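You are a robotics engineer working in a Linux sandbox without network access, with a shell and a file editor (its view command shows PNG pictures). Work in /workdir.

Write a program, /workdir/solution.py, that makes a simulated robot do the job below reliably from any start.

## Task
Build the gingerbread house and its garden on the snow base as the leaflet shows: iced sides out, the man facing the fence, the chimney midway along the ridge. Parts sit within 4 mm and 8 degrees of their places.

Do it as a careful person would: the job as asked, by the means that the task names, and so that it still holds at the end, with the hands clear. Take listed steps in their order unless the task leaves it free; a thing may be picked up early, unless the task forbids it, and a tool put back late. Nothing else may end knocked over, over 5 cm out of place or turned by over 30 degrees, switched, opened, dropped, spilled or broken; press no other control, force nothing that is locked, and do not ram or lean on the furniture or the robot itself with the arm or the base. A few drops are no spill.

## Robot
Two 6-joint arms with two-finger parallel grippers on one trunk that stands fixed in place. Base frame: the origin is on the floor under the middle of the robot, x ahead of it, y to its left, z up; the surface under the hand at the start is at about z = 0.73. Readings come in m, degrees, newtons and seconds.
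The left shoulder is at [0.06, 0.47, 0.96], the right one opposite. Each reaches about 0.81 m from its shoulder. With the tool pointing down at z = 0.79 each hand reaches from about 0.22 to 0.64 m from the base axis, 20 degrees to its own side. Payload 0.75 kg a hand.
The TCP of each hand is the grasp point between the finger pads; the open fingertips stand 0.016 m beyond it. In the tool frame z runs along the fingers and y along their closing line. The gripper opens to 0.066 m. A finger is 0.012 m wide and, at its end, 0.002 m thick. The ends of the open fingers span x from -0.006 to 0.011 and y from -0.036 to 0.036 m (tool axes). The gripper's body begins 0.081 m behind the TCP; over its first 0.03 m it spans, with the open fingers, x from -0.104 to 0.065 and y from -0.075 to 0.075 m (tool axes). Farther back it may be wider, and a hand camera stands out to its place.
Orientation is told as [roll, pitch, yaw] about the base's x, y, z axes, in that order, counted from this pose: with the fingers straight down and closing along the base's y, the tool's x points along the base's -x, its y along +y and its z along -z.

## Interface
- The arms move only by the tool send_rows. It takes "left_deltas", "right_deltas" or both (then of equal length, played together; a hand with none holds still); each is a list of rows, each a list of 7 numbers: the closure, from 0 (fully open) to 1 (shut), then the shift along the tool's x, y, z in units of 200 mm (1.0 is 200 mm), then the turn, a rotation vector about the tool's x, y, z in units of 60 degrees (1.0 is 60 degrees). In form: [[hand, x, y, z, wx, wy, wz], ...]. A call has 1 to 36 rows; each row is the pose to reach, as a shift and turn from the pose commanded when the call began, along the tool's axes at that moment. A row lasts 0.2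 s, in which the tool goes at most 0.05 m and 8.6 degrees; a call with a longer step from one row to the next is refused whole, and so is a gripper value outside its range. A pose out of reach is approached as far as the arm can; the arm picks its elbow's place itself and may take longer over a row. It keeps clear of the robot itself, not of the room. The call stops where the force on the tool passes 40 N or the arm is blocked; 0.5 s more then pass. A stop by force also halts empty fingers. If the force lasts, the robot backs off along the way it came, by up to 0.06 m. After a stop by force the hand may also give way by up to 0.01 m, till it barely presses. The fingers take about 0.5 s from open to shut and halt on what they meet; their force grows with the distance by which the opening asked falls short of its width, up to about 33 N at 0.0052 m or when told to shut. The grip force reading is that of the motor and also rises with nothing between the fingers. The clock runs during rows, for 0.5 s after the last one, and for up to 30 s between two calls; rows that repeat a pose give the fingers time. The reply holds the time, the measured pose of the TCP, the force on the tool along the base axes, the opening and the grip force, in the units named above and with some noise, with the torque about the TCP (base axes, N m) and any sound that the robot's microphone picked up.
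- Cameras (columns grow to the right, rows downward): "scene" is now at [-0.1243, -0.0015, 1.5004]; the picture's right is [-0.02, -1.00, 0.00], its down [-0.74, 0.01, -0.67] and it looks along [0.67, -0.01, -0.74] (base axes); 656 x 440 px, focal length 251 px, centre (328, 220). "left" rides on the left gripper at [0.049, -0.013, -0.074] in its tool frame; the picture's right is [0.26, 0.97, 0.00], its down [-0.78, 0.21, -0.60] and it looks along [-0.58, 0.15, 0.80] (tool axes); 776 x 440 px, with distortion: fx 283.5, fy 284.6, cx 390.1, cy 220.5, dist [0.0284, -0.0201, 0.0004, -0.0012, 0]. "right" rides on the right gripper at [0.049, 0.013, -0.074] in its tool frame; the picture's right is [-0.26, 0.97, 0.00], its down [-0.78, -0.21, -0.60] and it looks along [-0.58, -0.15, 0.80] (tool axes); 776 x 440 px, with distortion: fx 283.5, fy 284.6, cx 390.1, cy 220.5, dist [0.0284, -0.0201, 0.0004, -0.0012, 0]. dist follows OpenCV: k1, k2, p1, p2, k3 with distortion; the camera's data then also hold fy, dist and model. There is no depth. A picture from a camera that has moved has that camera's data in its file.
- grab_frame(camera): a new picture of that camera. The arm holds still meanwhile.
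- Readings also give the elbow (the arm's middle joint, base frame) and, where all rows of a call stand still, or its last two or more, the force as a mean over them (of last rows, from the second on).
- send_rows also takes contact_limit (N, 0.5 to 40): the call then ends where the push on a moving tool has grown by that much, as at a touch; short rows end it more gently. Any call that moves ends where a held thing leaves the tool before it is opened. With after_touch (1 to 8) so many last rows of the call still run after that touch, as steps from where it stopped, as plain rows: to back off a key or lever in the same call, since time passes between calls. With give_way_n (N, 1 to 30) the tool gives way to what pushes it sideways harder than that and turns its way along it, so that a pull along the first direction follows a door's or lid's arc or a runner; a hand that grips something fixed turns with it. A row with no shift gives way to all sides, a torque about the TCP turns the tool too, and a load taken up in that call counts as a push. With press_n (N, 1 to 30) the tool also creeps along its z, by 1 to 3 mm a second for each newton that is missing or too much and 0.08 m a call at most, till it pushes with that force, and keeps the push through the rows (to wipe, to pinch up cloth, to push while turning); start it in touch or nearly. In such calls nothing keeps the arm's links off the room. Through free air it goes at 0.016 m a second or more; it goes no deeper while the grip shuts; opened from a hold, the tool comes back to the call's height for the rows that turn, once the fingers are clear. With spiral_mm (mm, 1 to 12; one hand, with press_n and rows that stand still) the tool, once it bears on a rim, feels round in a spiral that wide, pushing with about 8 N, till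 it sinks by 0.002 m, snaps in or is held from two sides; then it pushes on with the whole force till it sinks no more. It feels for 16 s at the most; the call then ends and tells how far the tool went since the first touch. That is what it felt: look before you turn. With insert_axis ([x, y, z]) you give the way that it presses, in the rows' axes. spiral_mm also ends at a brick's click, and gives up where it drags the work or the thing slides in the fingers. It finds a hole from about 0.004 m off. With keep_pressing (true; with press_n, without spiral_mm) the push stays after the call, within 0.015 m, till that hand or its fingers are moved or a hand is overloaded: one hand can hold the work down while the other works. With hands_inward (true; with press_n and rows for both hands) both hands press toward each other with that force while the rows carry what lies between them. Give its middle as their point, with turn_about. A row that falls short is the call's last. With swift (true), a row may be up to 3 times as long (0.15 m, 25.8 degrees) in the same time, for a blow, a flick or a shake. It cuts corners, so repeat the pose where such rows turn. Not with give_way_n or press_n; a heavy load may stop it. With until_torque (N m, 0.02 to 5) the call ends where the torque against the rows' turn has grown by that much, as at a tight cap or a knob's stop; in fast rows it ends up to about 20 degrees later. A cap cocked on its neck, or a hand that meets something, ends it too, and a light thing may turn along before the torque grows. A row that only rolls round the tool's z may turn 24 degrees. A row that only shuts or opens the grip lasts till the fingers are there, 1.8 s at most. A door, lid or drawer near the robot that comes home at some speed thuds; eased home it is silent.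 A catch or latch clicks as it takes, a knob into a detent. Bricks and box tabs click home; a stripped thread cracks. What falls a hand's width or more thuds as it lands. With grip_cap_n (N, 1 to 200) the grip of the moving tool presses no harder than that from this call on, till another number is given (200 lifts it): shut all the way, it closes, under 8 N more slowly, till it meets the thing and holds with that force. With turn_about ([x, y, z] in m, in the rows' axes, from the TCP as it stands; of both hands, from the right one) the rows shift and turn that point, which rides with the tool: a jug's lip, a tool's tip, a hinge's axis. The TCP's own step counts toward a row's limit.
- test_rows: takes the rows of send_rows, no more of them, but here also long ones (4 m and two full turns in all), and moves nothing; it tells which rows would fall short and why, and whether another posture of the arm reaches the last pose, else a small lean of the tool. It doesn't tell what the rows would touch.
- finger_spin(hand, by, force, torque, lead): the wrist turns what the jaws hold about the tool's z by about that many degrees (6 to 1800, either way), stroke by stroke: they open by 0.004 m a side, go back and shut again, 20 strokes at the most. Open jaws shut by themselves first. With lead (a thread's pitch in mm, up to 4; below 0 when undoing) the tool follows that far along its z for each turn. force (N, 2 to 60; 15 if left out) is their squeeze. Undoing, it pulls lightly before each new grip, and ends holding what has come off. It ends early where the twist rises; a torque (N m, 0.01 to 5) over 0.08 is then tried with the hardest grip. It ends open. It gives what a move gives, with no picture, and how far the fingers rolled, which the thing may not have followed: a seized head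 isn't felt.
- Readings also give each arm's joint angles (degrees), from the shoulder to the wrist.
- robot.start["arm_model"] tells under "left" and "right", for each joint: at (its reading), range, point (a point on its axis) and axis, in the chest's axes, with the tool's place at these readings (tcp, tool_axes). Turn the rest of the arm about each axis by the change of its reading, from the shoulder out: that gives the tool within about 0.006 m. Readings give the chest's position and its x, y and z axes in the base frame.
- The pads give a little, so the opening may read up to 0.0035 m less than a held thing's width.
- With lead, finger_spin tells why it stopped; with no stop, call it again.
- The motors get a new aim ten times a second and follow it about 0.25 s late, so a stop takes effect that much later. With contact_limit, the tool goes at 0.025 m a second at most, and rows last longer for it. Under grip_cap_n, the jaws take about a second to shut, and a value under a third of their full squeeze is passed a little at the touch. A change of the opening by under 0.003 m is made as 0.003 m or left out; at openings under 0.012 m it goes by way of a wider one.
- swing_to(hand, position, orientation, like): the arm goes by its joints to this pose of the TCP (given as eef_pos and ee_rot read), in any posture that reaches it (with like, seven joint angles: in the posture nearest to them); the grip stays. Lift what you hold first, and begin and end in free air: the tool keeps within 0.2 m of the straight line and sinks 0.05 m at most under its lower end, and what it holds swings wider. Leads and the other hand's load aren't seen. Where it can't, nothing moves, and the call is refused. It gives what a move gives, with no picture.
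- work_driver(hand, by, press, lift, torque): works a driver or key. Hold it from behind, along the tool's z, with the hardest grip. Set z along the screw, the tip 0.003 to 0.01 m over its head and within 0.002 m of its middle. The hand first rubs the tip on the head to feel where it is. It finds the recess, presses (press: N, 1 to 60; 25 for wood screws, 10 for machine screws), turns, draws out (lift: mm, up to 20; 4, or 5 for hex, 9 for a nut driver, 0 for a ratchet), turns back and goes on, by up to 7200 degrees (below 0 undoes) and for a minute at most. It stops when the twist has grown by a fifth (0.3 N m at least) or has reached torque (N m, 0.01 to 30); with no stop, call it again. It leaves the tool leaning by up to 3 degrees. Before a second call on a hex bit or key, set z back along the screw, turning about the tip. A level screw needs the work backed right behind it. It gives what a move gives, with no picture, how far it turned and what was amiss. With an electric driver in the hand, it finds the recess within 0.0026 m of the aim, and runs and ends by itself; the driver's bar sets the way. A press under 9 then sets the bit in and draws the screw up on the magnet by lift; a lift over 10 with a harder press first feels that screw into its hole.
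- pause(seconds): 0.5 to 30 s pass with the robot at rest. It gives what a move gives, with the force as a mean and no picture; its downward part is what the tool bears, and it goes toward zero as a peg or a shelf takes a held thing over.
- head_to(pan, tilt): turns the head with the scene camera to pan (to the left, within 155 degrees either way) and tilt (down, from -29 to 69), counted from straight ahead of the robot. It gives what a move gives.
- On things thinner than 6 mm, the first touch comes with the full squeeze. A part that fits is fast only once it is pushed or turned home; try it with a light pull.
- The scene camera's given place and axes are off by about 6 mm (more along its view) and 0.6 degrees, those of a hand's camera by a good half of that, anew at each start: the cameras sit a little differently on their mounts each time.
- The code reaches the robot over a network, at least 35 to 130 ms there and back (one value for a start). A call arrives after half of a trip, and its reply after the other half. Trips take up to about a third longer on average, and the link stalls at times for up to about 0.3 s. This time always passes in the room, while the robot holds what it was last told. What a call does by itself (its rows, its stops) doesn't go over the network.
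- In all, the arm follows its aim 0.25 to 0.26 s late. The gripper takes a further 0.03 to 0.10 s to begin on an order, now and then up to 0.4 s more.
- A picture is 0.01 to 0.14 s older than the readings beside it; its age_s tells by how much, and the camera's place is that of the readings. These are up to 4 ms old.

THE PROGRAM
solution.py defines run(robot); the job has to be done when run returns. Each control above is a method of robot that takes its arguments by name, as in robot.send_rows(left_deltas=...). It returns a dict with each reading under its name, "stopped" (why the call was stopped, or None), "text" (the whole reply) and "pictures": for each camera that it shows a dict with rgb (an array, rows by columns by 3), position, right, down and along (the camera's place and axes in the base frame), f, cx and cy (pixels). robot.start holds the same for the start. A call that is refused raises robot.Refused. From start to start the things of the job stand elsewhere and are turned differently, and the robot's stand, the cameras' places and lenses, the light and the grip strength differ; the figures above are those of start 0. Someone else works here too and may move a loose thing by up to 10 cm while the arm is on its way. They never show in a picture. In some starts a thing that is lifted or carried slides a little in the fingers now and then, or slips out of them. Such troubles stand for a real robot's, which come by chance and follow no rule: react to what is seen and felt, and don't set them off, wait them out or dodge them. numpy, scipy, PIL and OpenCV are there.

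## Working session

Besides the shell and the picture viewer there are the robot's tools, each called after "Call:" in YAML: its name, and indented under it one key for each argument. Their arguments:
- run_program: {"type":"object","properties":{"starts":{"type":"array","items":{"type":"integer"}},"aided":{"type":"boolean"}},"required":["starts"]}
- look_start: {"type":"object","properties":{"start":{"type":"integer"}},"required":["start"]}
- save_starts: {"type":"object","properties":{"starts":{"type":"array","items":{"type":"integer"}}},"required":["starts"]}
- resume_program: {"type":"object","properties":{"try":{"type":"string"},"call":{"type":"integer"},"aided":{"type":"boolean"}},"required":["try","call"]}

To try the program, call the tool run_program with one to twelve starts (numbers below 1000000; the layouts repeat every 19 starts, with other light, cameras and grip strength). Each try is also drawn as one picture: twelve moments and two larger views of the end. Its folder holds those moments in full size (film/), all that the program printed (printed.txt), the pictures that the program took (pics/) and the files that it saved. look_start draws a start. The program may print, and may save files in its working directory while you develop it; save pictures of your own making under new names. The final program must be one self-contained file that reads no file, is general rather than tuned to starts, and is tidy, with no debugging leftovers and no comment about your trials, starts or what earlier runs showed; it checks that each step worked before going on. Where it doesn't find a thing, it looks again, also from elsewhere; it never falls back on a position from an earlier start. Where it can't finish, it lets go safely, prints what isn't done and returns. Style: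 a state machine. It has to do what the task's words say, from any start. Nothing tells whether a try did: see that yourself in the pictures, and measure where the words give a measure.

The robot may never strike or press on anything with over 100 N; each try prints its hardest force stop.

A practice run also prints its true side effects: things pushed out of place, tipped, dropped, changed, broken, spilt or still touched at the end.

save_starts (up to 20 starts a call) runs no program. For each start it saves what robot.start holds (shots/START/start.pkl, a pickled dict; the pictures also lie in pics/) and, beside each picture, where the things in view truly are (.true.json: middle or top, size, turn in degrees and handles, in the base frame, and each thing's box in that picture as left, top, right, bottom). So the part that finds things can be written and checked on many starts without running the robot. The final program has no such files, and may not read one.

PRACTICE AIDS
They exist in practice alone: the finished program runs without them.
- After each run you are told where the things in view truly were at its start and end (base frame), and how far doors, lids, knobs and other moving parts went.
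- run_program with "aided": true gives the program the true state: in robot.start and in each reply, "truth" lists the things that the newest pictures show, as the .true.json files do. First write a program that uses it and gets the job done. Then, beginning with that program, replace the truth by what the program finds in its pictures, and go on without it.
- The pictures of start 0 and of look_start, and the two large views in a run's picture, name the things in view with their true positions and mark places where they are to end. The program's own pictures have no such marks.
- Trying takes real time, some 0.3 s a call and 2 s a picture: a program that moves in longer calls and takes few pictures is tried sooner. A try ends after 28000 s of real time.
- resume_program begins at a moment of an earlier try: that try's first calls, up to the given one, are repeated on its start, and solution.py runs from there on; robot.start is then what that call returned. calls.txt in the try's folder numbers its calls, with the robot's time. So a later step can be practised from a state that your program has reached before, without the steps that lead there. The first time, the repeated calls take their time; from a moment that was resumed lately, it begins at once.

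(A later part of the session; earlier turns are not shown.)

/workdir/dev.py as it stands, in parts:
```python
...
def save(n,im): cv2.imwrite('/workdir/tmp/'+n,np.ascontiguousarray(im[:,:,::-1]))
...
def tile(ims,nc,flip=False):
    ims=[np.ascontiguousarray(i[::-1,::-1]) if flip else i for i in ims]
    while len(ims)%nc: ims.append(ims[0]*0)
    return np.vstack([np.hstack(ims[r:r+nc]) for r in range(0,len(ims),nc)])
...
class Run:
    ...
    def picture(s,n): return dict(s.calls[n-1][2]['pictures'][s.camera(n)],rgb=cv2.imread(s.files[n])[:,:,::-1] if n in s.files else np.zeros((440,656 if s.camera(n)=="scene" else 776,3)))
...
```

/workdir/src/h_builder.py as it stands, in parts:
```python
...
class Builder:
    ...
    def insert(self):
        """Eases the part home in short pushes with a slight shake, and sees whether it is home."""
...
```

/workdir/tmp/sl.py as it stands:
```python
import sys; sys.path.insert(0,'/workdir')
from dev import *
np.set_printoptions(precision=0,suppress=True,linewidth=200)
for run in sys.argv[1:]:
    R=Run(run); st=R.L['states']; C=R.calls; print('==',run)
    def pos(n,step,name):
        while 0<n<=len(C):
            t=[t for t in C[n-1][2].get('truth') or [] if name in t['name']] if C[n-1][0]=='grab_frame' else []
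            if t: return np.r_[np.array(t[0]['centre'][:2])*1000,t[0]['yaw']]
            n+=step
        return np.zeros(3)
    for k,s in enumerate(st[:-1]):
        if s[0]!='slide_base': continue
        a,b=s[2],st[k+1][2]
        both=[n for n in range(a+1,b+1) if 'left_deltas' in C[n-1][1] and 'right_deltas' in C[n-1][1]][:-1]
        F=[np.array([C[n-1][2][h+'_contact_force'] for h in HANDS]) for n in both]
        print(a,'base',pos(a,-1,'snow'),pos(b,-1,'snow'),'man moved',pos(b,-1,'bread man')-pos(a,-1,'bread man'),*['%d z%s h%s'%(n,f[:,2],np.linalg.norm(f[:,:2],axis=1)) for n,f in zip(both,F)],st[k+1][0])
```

Call:
run_program:
  starts: [266,269,271,274,275,258,260,261,265]
  aided: true

```text
start 266: the program ran to its end; ended at 186 s after 113 calls; force stops 0; side effects: none; picture: runs/054_start266/film.png
truly, at the start (base frame, m): snow base middle [0.443, 0.009, 0.746], turned 50.0 degrees; gingerbread side wall middle [0.357, 0.335, 0.776], turned -90.0 degrees; gingerbread side wall middle [0.409, 0.335, 0.776], turned -90.0 degrees; gingerbread front gable middle [0.617, 0.335, 0.797], turned -90.0 degrees; gingerbread back gable middle [0.565, 0.335, 0.797], turned -90.0 degrees; gingerbread roof panel middle [0.461, 0.335, 0.784], turned -90.0 degrees; gingerbread roof panel middle [0.513, 0.335, 0.784], turned -90.0 degrees; gingerbread chimney middle [0.567, -0.325, 0.773], turned -89.0 degrees; forked tree half middle [0.432, -0.235, 0.771], turned -90.0 degrees; pointed tree half middle [0.497, -0.235, 0.774], turned -90.0 degrees; forked tree half middle [0.432, -0.325, 0.771], turned -90.0 degrees; pointed tree half middle [0.497, -0.325, 0.774], turned -90.0 degrees; gingerbread fence middle [0.367, -0.231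, 0.76], turned -90.0 degrees; gingerbread fence middle [0.367, -0.329, 0.76], turned -90.0 degrees; gingerbread man middle [0.562, -0.223, 0.771], turned -90.0 degrees; red lollipop middle [0.603, -0.312, 0.754], turned -153.0 degrees
truly, at the end (base frame, m): snow base middle [0.43, 0.107, 0.746], turned -88.0 degrees; gingerbread side wall middle [0.357, 0.335, 0.776], turned -90.0 degrees; gingerbread side wall middle [0.464, 0.153, 0.782], turned -178.0 degrees; gingerbread front gable middle [0.617, 0.335, 0.797], turned -90.0 degrees; gingerbread back gable middle [0.565, 0.335, 0.797], turned -90.0 degrees; gingerbread roof panel middle [0.461, 0.335, 0.784], turned -90.0 degrees; gingerbread roof panel middle [0.513, 0.335, 0.784], turned -90.0 degrees; gingerbread chimney middle [0.567, -0.325, 0.773], turned -89.0 degrees; forked tree half middle [0.432, -0.235, 0.771], turned -90.0 degrees; pointed tree half middle [0.497, -0.235, 0.774], turned -90.0 degrees; forked tree half middle [0.432, -0.325, 0.771], turned -90.0 degrees; pointed tree half middle [0.497, -0.325, 0.774], turned -90.0 degrees; gingerbread fence middle [0.367, -0.231, 0.76], turned -90.0 degrees; gingerbread fence middle [0.367, -0.329, 0.76], turned -90.0 degrees; gingerbread man middle [0.562, -0.223, 0.771], turned -90.0 degrees; red lollipop middle [0.603, -0.312, 0.754], turned -153.0 degrees
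NOTES 112 not done: right lollipop; 112 not done: left lollipop
OFF [] calls 113 t 185.8 real 389 cpu 24

start 269: the program ran to its end; ended at 366 s after 216 calls; force stops 0; side effects: none; picture: runs/054_start269/film.png
truly, at the start (base frame, m): snow base middle [0.546, 0.036, 0.746], turned 90.0 degrees; gingerbread side wall middle [0.409, 0.327, 0.776], turned -90.0 degrees; gingerbread side wall middle [0.461, 0.327, 0.776], turned -90.0 degrees; gingerbread front gable middle [0.669, 0.326, 0.797], turned -90.0 degrees; gingerbread back gable middle [0.617, 0.326, 0.797], turned -90.0 degrees; gingerbread roof panel middle [0.513, 0.327, 0.784], turned -90.0 degrees; gingerbread roof panel middle [0.565, 0.327, 0.784], turned -90.0 degrees; gingerbread chimney middle [0.617, -0.334, 0.773], turned -90.0 degrees; forked tree half middle [0.482, -0.243, 0.771], turned -90.0 degrees; pointed tree half middle [0.547, -0.243, 0.774], turned -90.0 degrees; forked tree half middle [0.482, -0.333, 0.771], turned -90.0 degrees; pointed tree half middle [0.547, -0.333, 0.774], turned -90.0 degrees; gingerbread fence middle [0.417, -0.239, 0.76], turned -90.0 degrees; gingerbread fence middle [0.417, -0.337, 0.76], turned -90.0 degrees; gingerbread man middle [0.612, -0.231, 0.771], turned -90.0 degrees; red lollipop middle [0.679, -0.324, 0.772], turned -90.0 degrees
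truly, at the end (base frame, m): snow base middle [0.444, 0.105, 0.746], turned -91.0 degrees; gingerbread side wall middle [0.41, 0.335, 0.776], turned -90.0 degrees; gingerbread side wall middle [0.48, 0.149, 0.782], turned 179.0 degrees; gingerbread front gable middle [0.67, 0.335, 0.797], turned -90.0 degrees; gingerbread back gable middle [0.618, 0.335, 0.797], turned -90.0 degrees; gingerbread roof panel middle [0.519, 0.335, 0.784], turned -90.0 degrees; gingerbread roof panel middle [0.56, 0.336, 0.784], turned -90.0 degrees; gingerbread chimney middle [0.622, -0.325, 0.773], turned -90.0 degrees; forked tree half middle [0.487, -0.235, 0.771], turned -90.0 degrees; pointed tree half middle [0.552, -0.235, 0.774], turned -90.0 degrees; forked tree half middle [0.487, -0.325, 0.771], turned -90.0 degrees; pointed tree half middle [0.552, -0.325, 0.774], turned -90.0 degrees; gingerbread fence middle [0.422, -0.231, 0.76], turned -90.0 degrees; gingerbread fence middle [0.422, -0.329, 0.76], turned -90.0 degrees; gingerbread man middle [0.617, -0.223, 0.771], turned -90.0 degrees; red lollipop middle [0.684, -0.314, 0.772], turned -90.0 degrees
NOTES 47 surv None; 215 not done: right lollipop; 215 not done: left lollipop
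OFF [] calls 216 t 365.8 real 795 cpu 55

start 271: the program ran to its end; ended at 146 s after 85 calls; force stops 0; side effects: none; picture: runs/054_start271/film.png
truly, at the start (base frame, m): snow base middle [0.412, -0.055, 0.746], turned 6.0 degrees; gingerbread side wall middle [0.357, 0.335, 0.776], turned -90.0 degrees; gingerbread side wall middle [0.409, 0.335, 0.776], turned -90.0 degrees; gingerbread front gable middle [0.617, 0.335, 0.797], turned -90.0 degrees; gingerbread back gable middle [0.565, 0.335, 0.797], turned -90.0 degrees; gingerbread roof panel middle [0.461, 0.335, 0.784], turned -90.0 degrees; gingerbread roof panel middle [0.513, 0.335, 0.784], turned -90.0 degrees; gingerbread chimney middle [0.567, -0.325, 0.773], turned -90.0 degrees; forked tree half middle [0.432, -0.235, 0.771], turned -90.0 degrees; pointed tree half middle [0.497, -0.235, 0.774], turned -90.0 degrees; forked tree half middle [0.432, -0.325, 0.771], turned -90.0 degrees; pointed tree half middle [0.497, -0.325, 0.774], turned -90.0 degrees; gingerbread fence middle [0.367, -0.231, 0.76], turned -90.0 degrees; gingerbread fence middle [0.367, -0.329, 0.76], turned -90.0 degrees; gingerbread man middle [0.562, -0.223, 0.771], turned -90.0 degrees; red lollipop middle [0.629, -0.315, 0.772], turned -90.0 degrees
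truly, at the end (base frame, m): snow base middle [0.425, 0.104, 0.746], turned -89.0 degrees; gingerbread side wall middle [0.46, 0.149, 0.782], turned -179.0 degrees; gingerbread side wall middle [0.409, 0.335, 0.776], turned -90.0 degrees; gingerbread front gable middle [0.617, 0.335, 0.797], turned -90.0 degrees; gingerbread back gable middle [0.565, 0.335, 0.797], turned -90.0 degrees; gingerbread roof panel middle [0.461, 0.335, 0.784], turned -90.0 degrees; gingerbread roof panel middle [0.513, 0.335, 0.784], turned -90.0 degrees; gingerbread chimney middle [0.567, -0.325, 0.773], turned -90.0 degrees; forked tree half middle [0.432, -0.235, 0.771], turned -90.0 degrees; pointed tree half middle [0.497, -0.235, 0.774], turned -90.0 degrees; forked tree half middle [0.432, -0.325, 0.771], turned -90.0 degrees; pointed tree half middle [0.497, -0.325, 0.774], turned -90.0 degrees; gingerbread fence middle [0.367, -0.231, 0.76], turned -90.0 degrees; gingerbread fence middle [0.367, -0.329, 0.76], turned -90.0 degrees; gingerbread man middle [0.562, -0.223, 0.771], turned -90.0 degrees; red lollipop middle [0.629, -0.315, 0.772], turned -90.0 degrees
NOTES 84 not done: right lollipop; 84 not done: left lollipop
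OFF [] calls 85 t 145.4 real 282 cpu 19

start 274: the program ran to its end; ended at 176 s after 117 calls; force stops 0; side effects: none; picture: runs/054_start274/film.png
truly, at the start (base frame, m): snow base middle [0.489, 0.014, 0.746], turned -22.0 degrees; gingerbread side wall middle [0.357, 0.335, 0.776], turned -90.0 degrees; gingerbread side wall middle [0.409, 0.335, 0.776], turned -90.0 degrees; gingerbread front gable middle [0.617, 0.335, 0.797], turned -90.0 degrees; gingerbread back gable middle [0.565, 0.335, 0.797], turned -90.0 degrees; gingerbread roof panel middle [0.461, 0.335, 0.784], turned -90.0 degrees; gingerbread roof panel middle [0.513, 0.335, 0.784], turned -90.0 degrees; gingerbread chimney middle [0.567, -0.325, 0.773], turned -90.0 degrees; forked tree half middle [0.432, -0.235, 0.771], turned -90.0 degrees; pointed tree half middle [0.497, -0.235, 0.774], turned -90.0 degrees; forked tree half middle [0.432, -0.325, 0.771], turned -90.0 degrees; pointed tree half middle [0.497, -0.325, 0.774], turned -90.0 degrees; gingerbread fence middle [0.367, -0.231, 0.76], turned -90.0 degrees; gingerbread fence middle [0.367, -0.329, 0.76], turned -90.0 degrees; gingerbread man middle [0.562, -0.223, 0.771], turned -90.0 degrees; red lollipop middle [0.629, -0.315, 0.772], turned -90.0 degrees
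truly, at the end (base frame, m): snow base middle [0.431, 0.107, 0.746], turned -88.0 degrees; gingerbread side wall middle [0.464, 0.153, 0.782], turned -178.0 degrees; gingerbread side wall middle [0.409, 0.335, 0.776], turned -90.0 degrees; gingerbread front gable middle [0.617, 0.335, 0.797], turned -90.0 degrees; gingerbread back gable middle [0.565, 0.335, 0.797], turned -90.0 degrees; gingerbread roof panel middle [0.461, 0.335, 0.784], turned -90.0 degrees; gingerbread roof panel middle [0.513, 0.335, 0.784], turned -90.0 degrees; gingerbread chimney middle [0.567, -0.325, 0.773], turned -90.0 degrees; forked tree half middle [0.432, -0.235, 0.771], turned -90.0 degrees; pointed tree half middle [0.497, -0.235, 0.774], turned -90.0 degrees; forked tree half middle [0.432, -0.325, 0.771], turned -90.0 degrees; pointed tree half middle [0.497, -0.325, 0.774], turned -90.0 degrees; gingerbread fence middle [0.367, -0.231, 0.76], turned -90.0 degrees; gingerbread fence middle [0.367, -0.329, 0.76], turned -90.0 degrees; gingerbread man middle [0.562, -0.223, 0.771], turned -90.0 degrees; red lollipop middle [0.629, -0.315, 0.772], turned -90.0 degrees
NOTES 116 not done: right lollipop; 116 not done: left lollipop
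OFF [] calls 117 t 176.4 real 388 cpu 24

start 275: the program ran to its end; ended at 262 s after 146 calls; force stops 0; side effects: none; picture: runs/054_start275/film.png
truly, at the start (base frame, m): snow base middle [0.5, 0.067, 0.746], turned 6.0 degrees; gingerbread side wall middle [0.357, 0.335, 0.776], turned -90.0 degrees; gingerbread side wall middle [0.409, 0.335, 0.776], turned -90.0 degrees; gingerbread front gable middle [0.617, 0.335, 0.797], turned -90.0 degrees; gingerbread back gable middle [0.565, 0.335, 0.797], turned -90.0 degrees; gingerbread roof panel middle [0.461, 0.335, 0.784], turned -90.0 degrees; gingerbread roof panel middle [0.513, 0.335, 0.784], turned -90.0 degrees; gingerbread chimney middle [0.567, -0.325, 0.773], turned -90.0 degrees; forked tree half middle [0.432, -0.235, 0.771], turned -90.0 degrees; pointed tree half middle [0.497, -0.235, 0.774], turned -90.0 degrees; forked tree half middle [0.432, -0.325, 0.771], turned -90.0 degrees; pointed tree half middle [0.497, -0.325, 0.774], turned -90.0 degrees; gingerbread fence middle [0.367, -0.231, 0.76], turned -90.0 degrees; gingerbread fence middle [0.367, -0.329, 0.76], turned -90.0 degrees; gingerbread man middle [0.562, -0.223, 0.771], turned -90.0 degrees; red lollipop middle [0.649, -0.316, 0.759], turned 101.0 degrees
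truly, at the end (base frame, m): snow base middle [0.435, 0.112, 0.746], turned -88.0 degrees; gingerbread side wall middle [0.358, 0.335, 0.776], turned -90.0 degrees; gingerbread side wall middle [0.469, 0.158, 0.782], turned -177.0 degrees; gingerbread front gable middle [0.618, 0.335, 0.797], turned -90.0 degrees; gingerbread back gable middle [0.566, 0.335, 0.797], turned -90.0 degrees; gingerbread roof panel middle [0.467, 0.335, 0.784], turned -90.0 degrees; gingerbread roof panel middle [0.514, 0.335, 0.784], turned -90.0 degrees; gingerbread chimney middle [0.567, -0.325, 0.773], turned -90.0 degrees; forked tree half middle [0.432, -0.235, 0.771], turned -90.0 degrees; pointed tree half middle [0.497, -0.235, 0.774], turned -90.0 degrees; forked tree half middle [0.432, -0.325, 0.771], turned -90.0 degrees; pointed tree half middle [0.497, -0.325, 0.774], turned -90.0 degrees; gingerbread fence middle [0.367, -0.231, 0.76], turned -90.0 degrees; gingerbread fence middle [0.367, -0.329, 0.76], turned -90.0 degrees; gingerbread man middle [0.562, -0.223, 0.771], turned -90.0 degrees; red lollipop middle [0.649, -0.316, 0.759], turned 101.0 degrees
NOTES 20 surv None; 68 surv None; 145 not done: right lollipop; 145 not done: left lollipop
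OFF [] calls 146 t 261.4 real 508 cpu 41

start 258: the program ran to its end; ended at 208 s after 119 calls; force stops 0; side effects: none; picture: runs/054_start258/film.png
truly, at the start (base frame, m): snow base middle [0.449, 0.089, 0.746], turned -38.0 degrees; gingerbread side wall middle [0.357, 0.335, 0.776], turned -90.0 degrees; gingerbread side wall middle [0.409, 0.335, 0.776], turned -90.0 degrees; gingerbread front gable middle [0.617, 0.335, 0.797], turned -90.0 degrees; gingerbread back gable middle [0.565, 0.335, 0.797], turned -90.0 degrees; gingerbread roof panel middle [0.461, 0.335, 0.784], turned -90.0 degrees; gingerbread roof panel middle [0.513, 0.335, 0.784], turned -90.0 degrees; gingerbread chimney middle [0.567, -0.325, 0.773], turned -90.0 degrees; forked tree half middle [0.432, -0.235, 0.771], turned -90.0 degrees; pointed tree half middle [0.497, -0.235, 0.774], turned -90.0 degrees; forked tree half middle [0.432, -0.325, 0.771], turned -90.0 degrees; pointed tree half middle [0.497, -0.325, 0.774], turned -90.0 degrees; gingerbread fence middle [0.367, -0.231, 0.76], turned -90.0 degrees; gingerbread fence middle [0.367, -0.329, 0.76], turned -90.0 degrees; gingerbread man middle [0.562, -0.223, 0.771], turned -90.0 degrees; red lollipop middle [0.597, -0.216, 0.754], turned 4.0 degrees
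truly, at the end (base frame, m): snow base middle [0.433, 0.109, 0.746], turned -87.0 degrees; gingerbread side wall middle [0.357, 0.335, 0.776], turned -90.0 degrees; gingerbread side wall middle [0.465, 0.155, 0.782], turned -177.0 degrees; gingerbread front gable middle [0.617, 0.335, 0.797], turned -90.0 degrees; gingerbread back gable middle [0.565, 0.335, 0.797], turned -90.0 degrees; gingerbread roof panel middle [0.461, 0.335, 0.784], turned -90.0 degrees; gingerbread roof panel middle [0.513, 0.335, 0.784], turned -90.0 degrees; gingerbread chimney middle [0.567, -0.325, 0.773], turned -90.0 degrees; forked tree half middle [0.432, -0.235, 0.771], turned -90.0 degrees; pointed tree half middle [0.497, -0.235, 0.774], turned -90.0 degrees; forked tree half middle [0.432, -0.325, 0.771], turned -90.0 degrees; pointed tree half middle [0.497, -0.325, 0.774], turned -90.0 degrees; gingerbread fence middle [0.367, -0.231, 0.76], turned -90.0 degrees; gingerbread fence middle [0.367, -0.329, 0.76], turned -90.0 degrees; gingerbread man middle [0.562, -0.223, 0.771], turned -90.0 degrees; red lollipop middle [0.597, -0.216, 0.754], turned 4.0 degrees
NOTES 44 surv None; 118 not done: right lollipop; 118 not done: left lollipop
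OFF [] calls 119 t 207.9 real 387 cpu 31

start 260: the program ran to its end; ended at 241 s after 140 calls; force stops 0; side effects: none; picture: runs/054_start260/film.png
truly, at the start (base frame, m): snow base middle [0.366, -0.037, 0.746], turned 178.0 degrees; gingerbread side wall middle [0.307, 0.335, 0.776], turned -90.0 degrees; gingerbread side wall middle [0.359, 0.335, 0.776], turned -90.0 degrees; gingerbread front gable middle [0.567, 0.335, 0.797], turned -90.0 degrees; gingerbread back gable middle [0.515, 0.335, 0.797], turned -90.0 degrees; gingerbread roof panel middle [0.411, 0.335, 0.784], turned -90.0 degrees; gingerbread roof panel middle [0.463, 0.335, 0.784], turned -90.0 degrees; gingerbread chimney middle [0.517, -0.325, 0.773], turned -90.0 degrees; forked tree half middle [0.382, -0.235, 0.771], turned -90.0 degrees; pointed tree half middle [0.447, -0.235, 0.774], turned -90.0 degrees; forked tree half middle [0.382, -0.325, 0.771], turned -90.0 degrees; pointed tree half middle [0.447, -0.325, 0.774], turned -90.0 degrees; gingerbread fence middle [0.317, -0.231, 0.76], turned -90.0 degrees; gingerbread fence middle [0.317, -0.329, 0.76], turned -90.0 degrees; gingerbread man middle [0.512, -0.223, 0.771], turned -90.0 degrees; red lollipop middle [0.594, -0.324, 0.772], turned 41.0 degrees
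truly, at the end (base frame, m): snow base middle [0.428, 0.11, 0.746], turned -90.0 degrees; gingerbread side wall middle [0.307, 0.335, 0.776], turned -90.0 degrees; gingerbread side wall middle [0.463, 0.155, 0.782], turned -179.0 degrees; gingerbread front gable middle [0.567, 0.335, 0.797], turned -90.0 degrees; gingerbread back gable middle [0.515, 0.335, 0.797], turned -90.0 degrees; gingerbread roof panel middle [0.411, 0.335, 0.784], turned -90.0 degrees; gingerbread roof panel middle [0.463, 0.335, 0.784], turned -90.0 degrees; gingerbread chimney middle [0.517, -0.325, 0.773], turned -90.0 degrees; forked tree half middle [0.382, -0.235, 0.771], turned -90.0 degrees; pointed tree half middle [0.447, -0.235, 0.774], turned -90.0 degrees; forked tree half middle [0.382, -0.325, 0.771], turned -90.0 degrees; pointed tree half middle [0.447, -0.325, 0.774], turned -90.0 degrees; gingerbread fence middle [0.317, -0.231, 0.76], turned -90.0 degrees; gingerbread fence middle [0.317, -0.329, 0.76], turned -90.0 degrees; gingerbread man middle [0.512, -0.223, 0.771], turned -90.0 degrees; red lollipop middle [0.594, -0.324, 0.772], turned 41.0 degrees
NOTES 139 not done: right lollipop; 139 not done: left lollipop
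OFF [] calls 140 t 240.7 real 492 cpu 32

start 261: the program ran to its end; ended at 243 s after 153 calls; force stops 0; side effects: none; picture: runs/054_start261/film.png
truly, at the start (base frame, m): snow base middle [0.464, 0.005, 0.746], turned 27.0 degrees; gingerbread side wall middle [0.357, 0.335, 0.776], turned -90.0 degrees; gingerbread side wall middle [0.409, 0.335, 0.776], turned -90.0 degrees; gingerbread front gable middle [0.617, 0.335, 0.797], turned -90.0 degrees; gingerbread back gable middle [0.565, 0.335, 0.797], turned -90.0 degrees; gingerbread roof panel middle [0.461, 0.335, 0.784], turned -90.0 degrees; gingerbread roof panel middle [0.513, 0.335, 0.784], turned -90.0 degrees; gingerbread chimney middle [0.567, -0.325, 0.773], turned -90.0 degrees; forked tree half middle [0.432, -0.235, 0.771], turned -90.0 degrees; pointed tree half middle [0.497, -0.235, 0.774], turned -90.0 degrees; forked tree half middle [0.432, -0.325, 0.771], turned -90.0 degrees; pointed tree half middle [0.497, -0.325, 0.774], turned -90.0 degrees; gingerbread fence middle [0.367, -0.231, 0.76], turned -90.0 degrees; gingerbread fence middle [0.367, -0.329, 0.76], turned -90.0 degrees; gingerbread man middle [0.562, -0.223, 0.771], turned -90.0 degrees; red lollipop middle [0.613, -0.341, 0.752], turned 71.0 degrees
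truly, at the end (base frame, m): snow base middle [0.425, 0.109, 0.746], turned -88.0 degrees; gingerbread side wall middle [0.459, 0.156, 0.782], turned -178.0 degrees; gingerbread side wall middle [0.409, 0.335, 0.776], turned -90.0 degrees; gingerbread front gable middle [0.617, 0.335, 0.797], turned -90.0 degrees; gingerbread back gable middle [0.565, 0.335, 0.797], turned -90.0 degrees; gingerbread roof panel middle [0.461, 0.335, 0.784], turned -90.0 degrees; gingerbread roof panel middle [0.513, 0.335, 0.784], turned -90.0 degrees; gingerbread chimney middle [0.567, -0.325, 0.773], turned -90.0 degrees; forked tree half middle [0.432, -0.235, 0.771], turned -90.0 degrees; pointed tree half middle [0.497, -0.235, 0.774], turned -90.0 degrees; forked tree half middle [0.432, -0.325, 0.771], turned -90.0 degrees; pointed tree half middle [0.497, -0.325, 0.774], turned -90.0 degrees; gingerbread fence middle [0.367, -0.231, 0.76], turned -90.0 degrees; gingerbread fence middle [0.367, -0.329, 0.76], turned -90.0 degrees; gingerbread man middle [0.562, -0.223, 0.771], turned -90.0 degrees; red lollipop middle [0.613, -0.341, 0.752], turned 71.0 degrees
NOTES 152 not done: right lollipop; 152 not done: left lollipop
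OFF [] calls 153 t 242.5 real 525 cpu 33

start 265: the program ran to its end; ended at 147 s after 83 calls; force stops 0; side effects: none; picture: runs/054_start265/film.png
truly, at the start (base frame, m): snow base middle [0.451, 0.016, 0.746], turned -172.0 degrees; gingerbread side wall middle [0.357, 0.335, 0.776], turned -90.0 degrees; gingerbread side wall middle [0.409, 0.335, 0.776], turned -90.0 degrees; gingerbread front gable middle [0.617, 0.335, 0.797], turned -90.0 degrees; gingerbread back gable middle [0.565, 0.335, 0.797], turned -90.0 degrees; gingerbread roof panel middle [0.461, 0.335, 0.784], turned -90.0 degrees; gingerbread roof panel middle [0.513, 0.335, 0.784], turned -90.0 degrees; gingerbread chimney middle [0.567, -0.325, 0.773], turned -90.0 degrees; forked tree half middle [0.432, -0.235, 0.771], turned -90.0 degrees; pointed tree half middle [0.497, -0.235, 0.774], turned -90.0 degrees; forked tree half middle [0.432, -0.325, 0.771], turned -90.0 degrees; pointed tree half middle [0.497, -0.325, 0.774], turned -90.0 degrees; gingerbread fence middle [0.367, -0.231, 0.76], turned -90.0 degrees; gingerbread fence middle [0.367, -0.329, 0.76], turned -90.0 degrees; gingerbread man middle [0.562, -0.223, 0.771], turned -90.0 degrees; red lollipop middle [0.629, -0.315, 0.772], turned -90.0 degrees
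truly, at the end (base frame, m): snow base middle [0.428, 0.116, 0.746], turned -92.0 degrees; gingerbread side wall middle [0.357, 0.335, 0.776], turned -90.0 degrees; gingerbread side wall middle [0.465, 0.16, 0.782], turned 179.0 degrees; gingerbread front gable middle [0.617, 0.335, 0.797], turned -90.0 degrees; gingerbread back gable middle [0.565, 0.335, 0.797], turned -90.0 degrees; gingerbread roof panel middle [0.461, 0.335, 0.784], turned -90.0 degrees; gingerbread roof panel middle [0.513, 0.335, 0.784], turned -90.0 degrees; gingerbread chimney middle [0.567, -0.325, 0.773], turned -90.0 degrees; forked tree half middle [0.432, -0.235, 0.771], turned -90.0 degrees; pointed tree half middle [0.497, -0.235, 0.774], turned -90.0 degrees; forked tree half middle [0.432, -0.325, 0.771], turned -90.0 degrees; pointed tree half middle [0.497, -0.325, 0.774], turned -90.0 degrees; gingerbread fence middle [0.367, -0.231, 0.76], turned -90.0 degrees; gingerbread fence middle [0.367, -0.329, 0.76], turned -90.0 degrees; gingerbread man middle [0.562, -0.223, 0.771], turned -90.0 degrees; red lollipop middle [0.629, -0.315, 0.772], turned -90.0 degrees
NOTES 82 not done: right lollipop; 82 not done: left lollipop
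OFF [] calls 83 t 147.1 real 275 cpu 20
```

```bash
cd /workdir && for s in 266 269 274 275 258 260 261; do echo "== $s"; grep -E "DRAG|HARD|^SLIDE|^SURVEY|blocked|^BACK|LOST|MISS|^TAKE" runs/054_start$s/trace.txt | cut -c1-150; done
```

```text
== 266
SURVEY [None] call 0 t=0 real=0 cpu=0
TAKE_BEARINGS [None] call 4 t=9 real=17 cpu=5
SLIDE_BASE [left wall] call 18 t=42 real=58 cpu=6
   DRAG 43 True [[45.0, 51.0], [-68.0, -95.0]] seat [-6.4 -6.5] now [-4.9 -7. ] goal [424.9  81.7] -55
   DRAG 46 True [[45.0, 51.0], [-68.0, -95.0]] seat [-6.4 -6.5] now [-5.7 -6.8] goal [415.8  79.5] -60
SLIDE_BASE [left wall] call 54 t=94 real=192 cpu=12
   DRAG 71 True [[-106.0, -40.0], [106.0, -40.0]] seat [-6.5 -6.5] now [-5.3 -3.3] goal [424.3 112.1] -90
   DRAG 74 True [[-106.0, -40.0], [106.0, -40.0]] seat [-6.5 -6.5] now [-5.7 -3.4] goal [419.4 118.7] -99
== 269
SURVEY [None] call 0 t=0 real=0 cpu=0
TAKE_BEARINGS [None] call 4 t=8 real=16 cpu=5
SLIDE_BASE [left wall] call 18 t=42 real=60 cpu=7
   DRAG 40 True [[106.0, -40.0], [-45.0, 51.0]] seat [-6.  -5.8] now [-1.7  0.7] goal [555.   29.3] 134
SURVEY [left wall] call 47 t=90 real=171 cpu=14
TAKE_BEARINGS [left wall] call 49 t=92 real=174 cpu=14
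SLIDE_BASE [left wall] call 65 t=124 real=210 cpu=15
   DRAG 80 True [[106.0, -40.0], [-45.0, 51.0]] seat [-4.6 -6.5] now [-2.2 -3.9] goal [553.3  30. ] 134
   DRAG 83 True [[106.0, -40.0], [-45.0, 51.0]] seat [-4.6 -6.5] now [-1.9 -3.1] goal [567.9  37.6] 149
   HARD POSE [554.5  24. ] 133.4145552443904
SLIDE_BASE [left wall] call 91 t=167 real=310 cpu=24
   DRAG 110 True [[68.0, -95.0], [45.0, 51.0]] seat [-6.  -3.9] now [-4.4 -2. ] goal [454.4  83.6] -158
   DRAG 113 True [[68.0, -95.0], [45.0, 51.0]] seat [-6.  -3.9] now [-3.  -1.9] goal [440.9  81.3] -144
SLIDE_BASE [left wall] call 121 t=216 real=432 cpu=33
   DRAG 140 True [[-68.0, -95.0], [106.0, -40.0]] seat [-6. -6.] now [-0.8 -2.5] goal [453.9  94.8] -90
SLIDE_BASE [left wall] call 148 t=261 real=559 cpu=40
   DRAG 163 True [[-106.0, -40.0], [106.0, -40.0]] seat [-6.5 -5.1] now [-2.9 -1.8] goal [453.4  95.3] -90
   DRAG 166 True [[-106.0, -40.0], [106.0, -40.0]] seat [-6.5 -5.1] now [-3.  -1.7] goal [459.9  95.2] -79
== 274
SURVEY [None] call 0 t=0 real=0 cpu=0
TAKE_BEARINGS [None] call 4 t=8 real=17 cpu=5
SLIDE_BASE [left wall] call 18 t=42 real=62 cpu=7
   DRAG 37 True [[-45.0, 51.0], [68.0, -95.0]] seat [-6.5 -6.5] now [-6.9 -9.2] goal [425.6 103.5] -90
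   DRAG 40 True [[-45.0, 51.0], [68.0, -95.0]] seat [-6.5 -6.5] now [-6.2 -6.9] goal [420.4 108.3] -93
== 275
SURVEY [None] call 0 t=0 real=0 cpu=0
TAKE_BEARINGS [None] call 4 t=8 real=17 cpu=5
SLIDE_BASE [left wall] call 18 t=41 real=60 cpu=7
SURVEY [left wall] call 20 t=49 real=75 cpu=11
TAKE_BEARINGS [left wall] call 23 t=55 real=87 cpu=15
SLIDE_BASE [left wall] call 38 t=88 real=127 cpu=16
   DRAG 61 True [[-45.0, 51.0], [68.0, -95.0]] seat [-5.4 -3.9] now [-1.  -2.9] goal [424.4 111.4] -90
SURVEY [left wall] call 68 t=136 real=263 cpu=23
TAKE_BEARINGS [left wall] call 70 t=138 real=269 cpu=27
SLIDE_BASE [left wall] call 86 t=172 real=304 cpu=28
   DRAG 101 True [[-106.0, -40.0], [106.0, -40.0]] seat [-6.5 -6.4] now [-6.8 -1.7] goal [425.4 112.5] -90
   DRAG 104 True [[-106.0, -40.0], [106.0, -40.0]] seat [-6.5 -6.4] now [-7.6 -2.4] goal [417. 117.] -95
== 258
SURVEY [None] call 0 t=0 real=0 cpu=0
TAKE_BEARINGS [None] call 4 t=8 real=17 cpu=5
SLIDE_BASE [left wall] call 18 t=42 real=63 cpu=7
   DRAG 37 True [[-45.0, 51.0], [68.0, -95.0]] seat [-6.5 -3.7] now [-3.  -3.6] goal [425.7 109.3] -90
SURVEY [left wall] call 44 t=85 real=158 cpu=14
TAKE_BEARINGS [left wall] call 46 t=86 real=166 cpu=18
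SLIDE_BASE [left wall] call 62 t=121 real=204 cpu=19
   DRAG 77 True [[-106.0, -40.0], [106.0, -40.0]] seat [-6.5 -5.3] now [-4.8 -4.2] goal [425.  109.8] -90
   DRAG 80 True [[-106.0, -40.0], [106.0, -40.0]] seat [-6.5 -5.3] now [-5.2 -3.9] goal [421.2 119.9] -97
== 260
SURVEY [None] call 0 t=0 real=0 cpu=1
TAKE_BEARINGS [None] call 4 t=8 real=18 cpu=5
SLIDE_BASE [left wall] call 18 t=42 real=61 cpu=6
   DRAG 39 True [[106.0, -40.0], [-45.0, 51.0]] seat [-5.5 -6.4] now [-5. -6.] goal [444.1  43.5] 150
   DRAG 42 True [[106.0, -40.0], [-45.0, 51.0]] seat [-5.5 -6.4] now [-5.1 -6.6] goal [451.1  54.2] 150
   HARD POSE [439.4  38.5] 148.71773313923595
SLIDE_BASE [left wall] call 50 t=93 real=172 cpu=13
   DRAG 72 True [[-68.0, -95.0], [45.0, 51.0]] seat [-6.3 -4.1] now [-3.6 -0.8] goal [425.5  78.3] -120
SLIDE_BASE [left wall] call 80 t=142 real=287 cpu=19
   DRAG 97 True [[-106.0, -40.0], [106.0, -40.0]] seat [-6.5 -6.5] now [-7.5 -5.7] goal [425.1 110.9] -90
   DRAG 100 True [[-106.0, -40.0], [106.0, -40.0]] seat [-6.5 -6.5] now [-7.1 -6.3] goal [425.3 109.6] -85
== 261
SURVEY [None] call 0 t=0 real=0 cpu=0
TAKE_BEARINGS [None] call 4 t=8 real=15 cpu=4
SLIDE_BASE [left wall] call 18 t=41 real=60 cpu=6
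   DRAG 33 True [[45.0, 51.0], [-68.0, -95.0]] seat [-6.  -6.3] now [-4.3 -6.8] goal [498.7  46.1] 40
   DRAG 36 True [[45.0, 51.0], [-68.0, -95.0]] seat [-6.  -6.3] now [-4.2 -6.5] goal [509.1  59.5] 47
   HARD POSE [498.3  48. ] 37.97193598785299
SLIDE_BASE [left wall] call 44 t=82 real=159 cpu=13
   DRAG 65 True [[45.0, 51.0], [-68.0, -95.0]] seat [-6.5 -6.5] now [-4.  -7.2] goal [424.9  80.9] -58
   DRAG 68 True [[45.0, 51.0], [-68.0, -95.0]] seat [-6.5 -6.5] now [-5.7 -6.1] goal [409.3  75.7] -66
SLIDE_BASE [left wall] call 76 t=132 real=275 cpu=20
   DRAG 95 True [[-106.0, -40.0], [106.0, -40.0]] seat [-6.5 -6. ] now [-6.1 -3.8] goal [424.5 112.3] -90
   DRAG 98 True [[-106.0, -40.0], [106.0, -40.0]] seat [-6.5 -6. ] now [-6.5 -4.1] goal [418.9 120.4] -97
```

```bash
cd /workdir && sed -n 16,42p runs/054_start275/trace.txt | cut -c1-170; echo ...; grep -A12 "DRAG 61" runs/054_start275/trace.txt | cut -c1-170;  echo; grep -A10 "DRAG 37" runs/054_start258/trace.txt | cut -c1-170; echo; grep -A10 "DRAG 40" runs/054_start269/trace.txt | cut -c1-170; python3 tmp/sl.py 054_start275 054_start258 054_start269 | cut -c1-420
```

```text
SLIDE_BASE [left wall] call 18 t=41 real=60 cpu=7
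      base NO | #20l e-39 q0.01 s138 z0.8 d1.4/0.2
    base [496.8  66.6 752.8   0.    0.1   6. ] [([0.46, 0.102, 0.746], 6.0)]
SURVEY [left wall] call 20 t=49 real=75 cpu=11
      mat ok | #23s e30 q0.88 s47 z1.4 d15.7/0.6
      plate rack ok | #23s e19 q0.88 s19 z0.8 d0.6/0.0
      garden rack ok | #23s e25 q0.97 s42 z2.4 d3.1/0.2
      block ok | #23s e11 q0.91 s8 z0.2 d0.2/0.1
      base NO | #23s e-24 q0.02 s50 z0.1 d0.1/0.0
      base ok | #23s e22 q0.74 s52 z1.3 d0.9/0.1
TAKE_BEARINGS [left wall] call 23 t=55 real=87 cpu=15
      plate rack ok | #26l e43 q0.90 s85 z1.0 d1.2/0.1
      base ok | #28l e59 q0.94 s156 z1.0 d0.9/0.2
      base ok | #30l e61 q0.94 s178 z0.8 d1.0/0.1
      garden rack ok | #33r e39 q0.79 s128 z1.1 d2.0/0.3
      base ok | #35r e64 q0.96 s202 z1.2 d1.6/0.4
      base ok | #37r e62 q0.94 s195 z1.0 d1.1/0.3
    base [455.8 102.8 753.    0.    0.3   5.9] [([0.46, 0.102, 0.746], 6.0)]
CHOOSE [left wall] call 38 t=88 real=127 cpu=16
SLIDE_BASE [left wall] call 38 t=88 real=127 cpu=16
      base ok | #40l e40 q0.79 s139 z0.9 d1.2/0.3
      base ok | #42l e36 q0.78 s123 z2.7 d1.3/0.1
      nudge #43 0 [0.3] [0.3]
      base ok | #46r e52 q0.92 s112 z0.9 d0.7/0.3
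      base ok | #48r e48 q0.90 s101 z2.4 d1.1/0.1
      nudge #51 0 [-1.] [-1.]
   DRAG 61 True [[-45.0, 51.0], [68.0, -95.0]] seat [-5.4 -3.9] now [-1.  -2.9] goal [424.4 111.4] -90
...
   DRAG 61 True [[-45.0, 51.0], [68.0, -95.0]] seat [-5.4 -3.9] now [-1.  -2.9] goal [424.4 111.4] -90
      base NO | #62l e-31 q0.13 s114 z1.5 d10.2/0.2 | #63r e-34 q0.00 s94 z0.0 d0.0/0.0
      base NO | #65l e-37 q0.06 s128 z2.1 d14.9/0.8 | #66r e-39 q0.01 s128 z0.0 d0.1/0.0
    base [424.4 111.4 753.6  -0.2   0.2 -90. ] [([0.446, 0.09, 0.746], -66.0)]
SURVEY [left wall] call 68 t=136 real=263 cpu=23
      mat ok | #70s e36 q0.98 s43 z1.5 d15.5/0.6
      plate rack ok | #70s e21 q0.89 s22 z0.8 d0.6/0.1
      garden rack ok | #70s e29 q0.98 s35 z1.7 d2.7/0.2
      block ok | #70s e10 q0.87 s7 z0.4 d0.3/0.1
      base NO | #70s e-19 q0.17 s53 z1.2 d9.6/0.7
      base ok | #70s e26 q0.76 s60 z1.0 d0.6/0.1
TAKE_BEARINGS [left wall] call 70 t=138 real=269 cpu=27
      plate rack ok | #73l e31 q0.75 s84 z0.7 d0.8/0.1

   DRAG 37 True [[-45.0, 51.0], [68.0, -95.0]] seat [-6.5 -3.7] now [-3.  -3.6] goal [425.7 109.3] -90
      base NO | #38l e-33 q0.05 s103 z1.2 d12.4/0.3 | #39r e-31 q0.05 s67 z1.3 d8.6/3.2
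      base NO | #41l e-39 q0.05 s132 z1.0 d6.4/1.8 | #42r e-41 q0.07 s87 z4.0 d22.7/10.8
    base [425.7 109.3 753.1  -0.1  -0.  -90. ] [([0.444, 0.093, 0.746], -68.0)]
SURVEY [left wall] call 44 t=85 real=158 cpu=14
      mat ok | #46s e38 q0.99 s44 z0.5 d5.4/0.2
      plate rack ok | #46s e19 q0.84 s19 z0.6 d0.5/0.1
      garden rack ok | #46s e25 q0.97 s44 z1.7 d2.1/0.2
      block ok | #46s e11 q0.88 s8 z0.2 d0.2/0.1
      base NO | #46s e-18 q0.17 s53 z0.9 d7.2/0.4
      base ok | #46s e26 q0.75 s67 z1.0 d0.7/0.1

   DRAG 40 True [[106.0, -40.0], [-45.0, 51.0]] seat [-6.  -5.8] now [-1.7  0.7] goal [555.   29.3] 134
      base NO | #41l e-42 q0.03 s128 z2.4 d9.5/8.1 | #42r e45 q0.95 s95 z2.4 d27.7/23.6
      base NO | #44l e-43 q0.05 s147 z1.6 d4.6/7.4 | #45r e-42 q0.06 s148 z2.4 d7.0/11.2
    base [555.   29.3 754.7   0.2  -0.1 134.3] [([0.519, 0.029, 0.746], 111.0)]
SURVEY [left wall] call 47 t=90 real=171 cpu=14
      mat ok | #49s e38 q0.96 s51 z1.7 d13.5/0.1
      plate rack ok | #49s e22 q0.83 s25 z0.7 d0.6/0.0
      garden rack ok | #49s e38 q0.99 s48 z1.5 d1.5/0.3
      block ok | #49s e11 q0.89 s9 z0.4 d0.3/0.0
      base ok | #49s e18 q0.82 s49 z5.8 d27.5/23.1
TAKE_BEARINGS [left wall] call 49 t=92 real=174 cpu=14
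== 054_start275
18 base [500.  67.   6.] [460. 102.   6.] man moved [0. 0. 0.] survey
38 base [460. 102.   6.] [448.  90. -66.] man moved [0. 0. 0.] 53 z[ 2. -2.] h[4. 3.] 54 z[ 2. -2.] h[5. 3.] 55 z[ 4. -5.] h[ 6. 12.] 56 z[ 4. -1.] h[ 7. 14.] 57 z[ 6. -1.] h[10. 13.] 58 z[8. 0.] h[11. 11.] 59 z[12.  5.] h[13.  8.] 60 z[10.  6.] h[14. 12.] 61 z[10.  8.] h[11. 17.] survey
86 base [446.  90. -66.] [435. 112. -88.] man moved [0. 0. 0.] 99 z[ 1. -2.] h[ 4. 11.] 100 z[0. 2.] h[5. 8.] 101 z[2. 0.] h[2. 8.] 104 z[1. 3.] h[7. 8.] choose
== 054_start258
18 base [449.  89. -38.] [444.  93. -68.] man moved [0. 0. 0.] 33 z[ 5. -3.] h[10. 11.] 34 z[ 8. -2.] h[14. 12.] 35 z[7. 5.] h[12.  8.] 36 z[10.  2.] h[14. 10.] 37 z[8. 1.] h[ 9. 11.] survey
62 base [444.  93. -68.] [433. 109. -87.] man moved [0. 0. 0.] 75 z[ 0. -2.] h[ 5. 11.] 76 z[ 0. -2.] h[4. 8.] 77 z[11. -1.] h[7. 8.] 80 z[8. 9.] h[7. 7.] choose
== 054_start269
18 base [546.  36.  90.] [519.  29. 111.] man moved [ 0. -1.  0.] 36 z[-2. -1.] h[13.  2.] 37 z[-2. -1.] h[12.  9.] 38 z[-2. 13.] h[12.  5.] 39 z[2. 6.] h[ 9. 15.] 40 z[-0.  0.] h[12.  6.] survey
65 base [519.  29. 111.] [548.  30. 134.] man moved [0. 0. 0.] 78 z[-2.  3.] h[8. 8.] 79 z[-2.  7.] h[10.  9.] 80 z[-0.  7.] h[ 7. 17.] 83 z[2. 2.] h[4. 6.] choose
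91 base [548.  30. 134.] [ 456.   80. -163.] man moved [0. 0. 0.] 104 z[-3. -3.] h[10.  9.] 105 z[-2. -3.] h[10.  8.] 106 z[-1.  3.] h[10.  6.] 107 z[-1.  5.] h[11.  7.] 108 z[1. 4.] h[12.  9.] 109 z[2. 6.] h[12. 13.] 110 z[15.  3.] h[15.  7.] 113 z[18.  7.] h[18. 13.] choose
121 base [ 456.   80. -163.] [ 447.   94. -112.] man moved [4. 9. 0.] 134 z[-3. -3.] h[ 8. 11.] 135 z[-1. -1.] h[ 8. 12.] 136 z[1. 1.] h[7. 8.] 137 z[1. 0.] h[7. 7.] 138 z[-0. 15.] h[12. 14.] 139 z[ 1. 11.] h[11. 17.] 140 z[ 2. 13.] h[14. 22.] choose
148 base [ 447.   94. -112.] [444. 105. -91.] man moved [1. 0. 0.] 161 z[-1.  4.] h[7. 3.] 162 z[-0.  5.] h[ 9. 11.] 163 z[ 1. 11.] h[ 9. 16.] 166 z[2. 3.] h[ 9. 12.] choose
```

```bash
cd /workdir && cat > tmp/v.py <<'E'
import sys; sys.path.insert(0,'/workdir')
from dev import *
ims=[]
for run,ns in (('054_start275',(62,63)),('054_start258',(38,39)),('054_start269',(41,42))):
    R=Run(run)
    for n in ns: ims.append(R.picture(n)['rgb'][60:400,120:680])
save('m.png',tile(ims,2))
E
python3 tmp/v.py; cat tmp/pin.py | head -20
```

```text
import sys; sys.path.insert(0,'/workdir')
from dev import *
np.set_printoptions(precision=1,suppress=True,linewidth=200)
R=Run(sys.argv[1]); C=R.calls
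for n in range(int(sys.argv[2]),int(sys.argv[3])+1):
    name,kw,r=C[n-1]
    if name=='grab_frame': print(n,'grab',kw['camera']); continue
    s=[]
    for h in HANDS:
        if h+'_deltas' in kw:
            T=forward(h,read_joints(r,h)); 
            s.append('%s rows%d tip%s tilt%.0f F%s'%(h[0],len(kw[h+'_deltas']),carry(T,TIP),np.degrees(np.arccos(-T[2,2])),np.array(r[h+'_contact_force'])))
    print(n,*s,r.get('stopped') or '')
```

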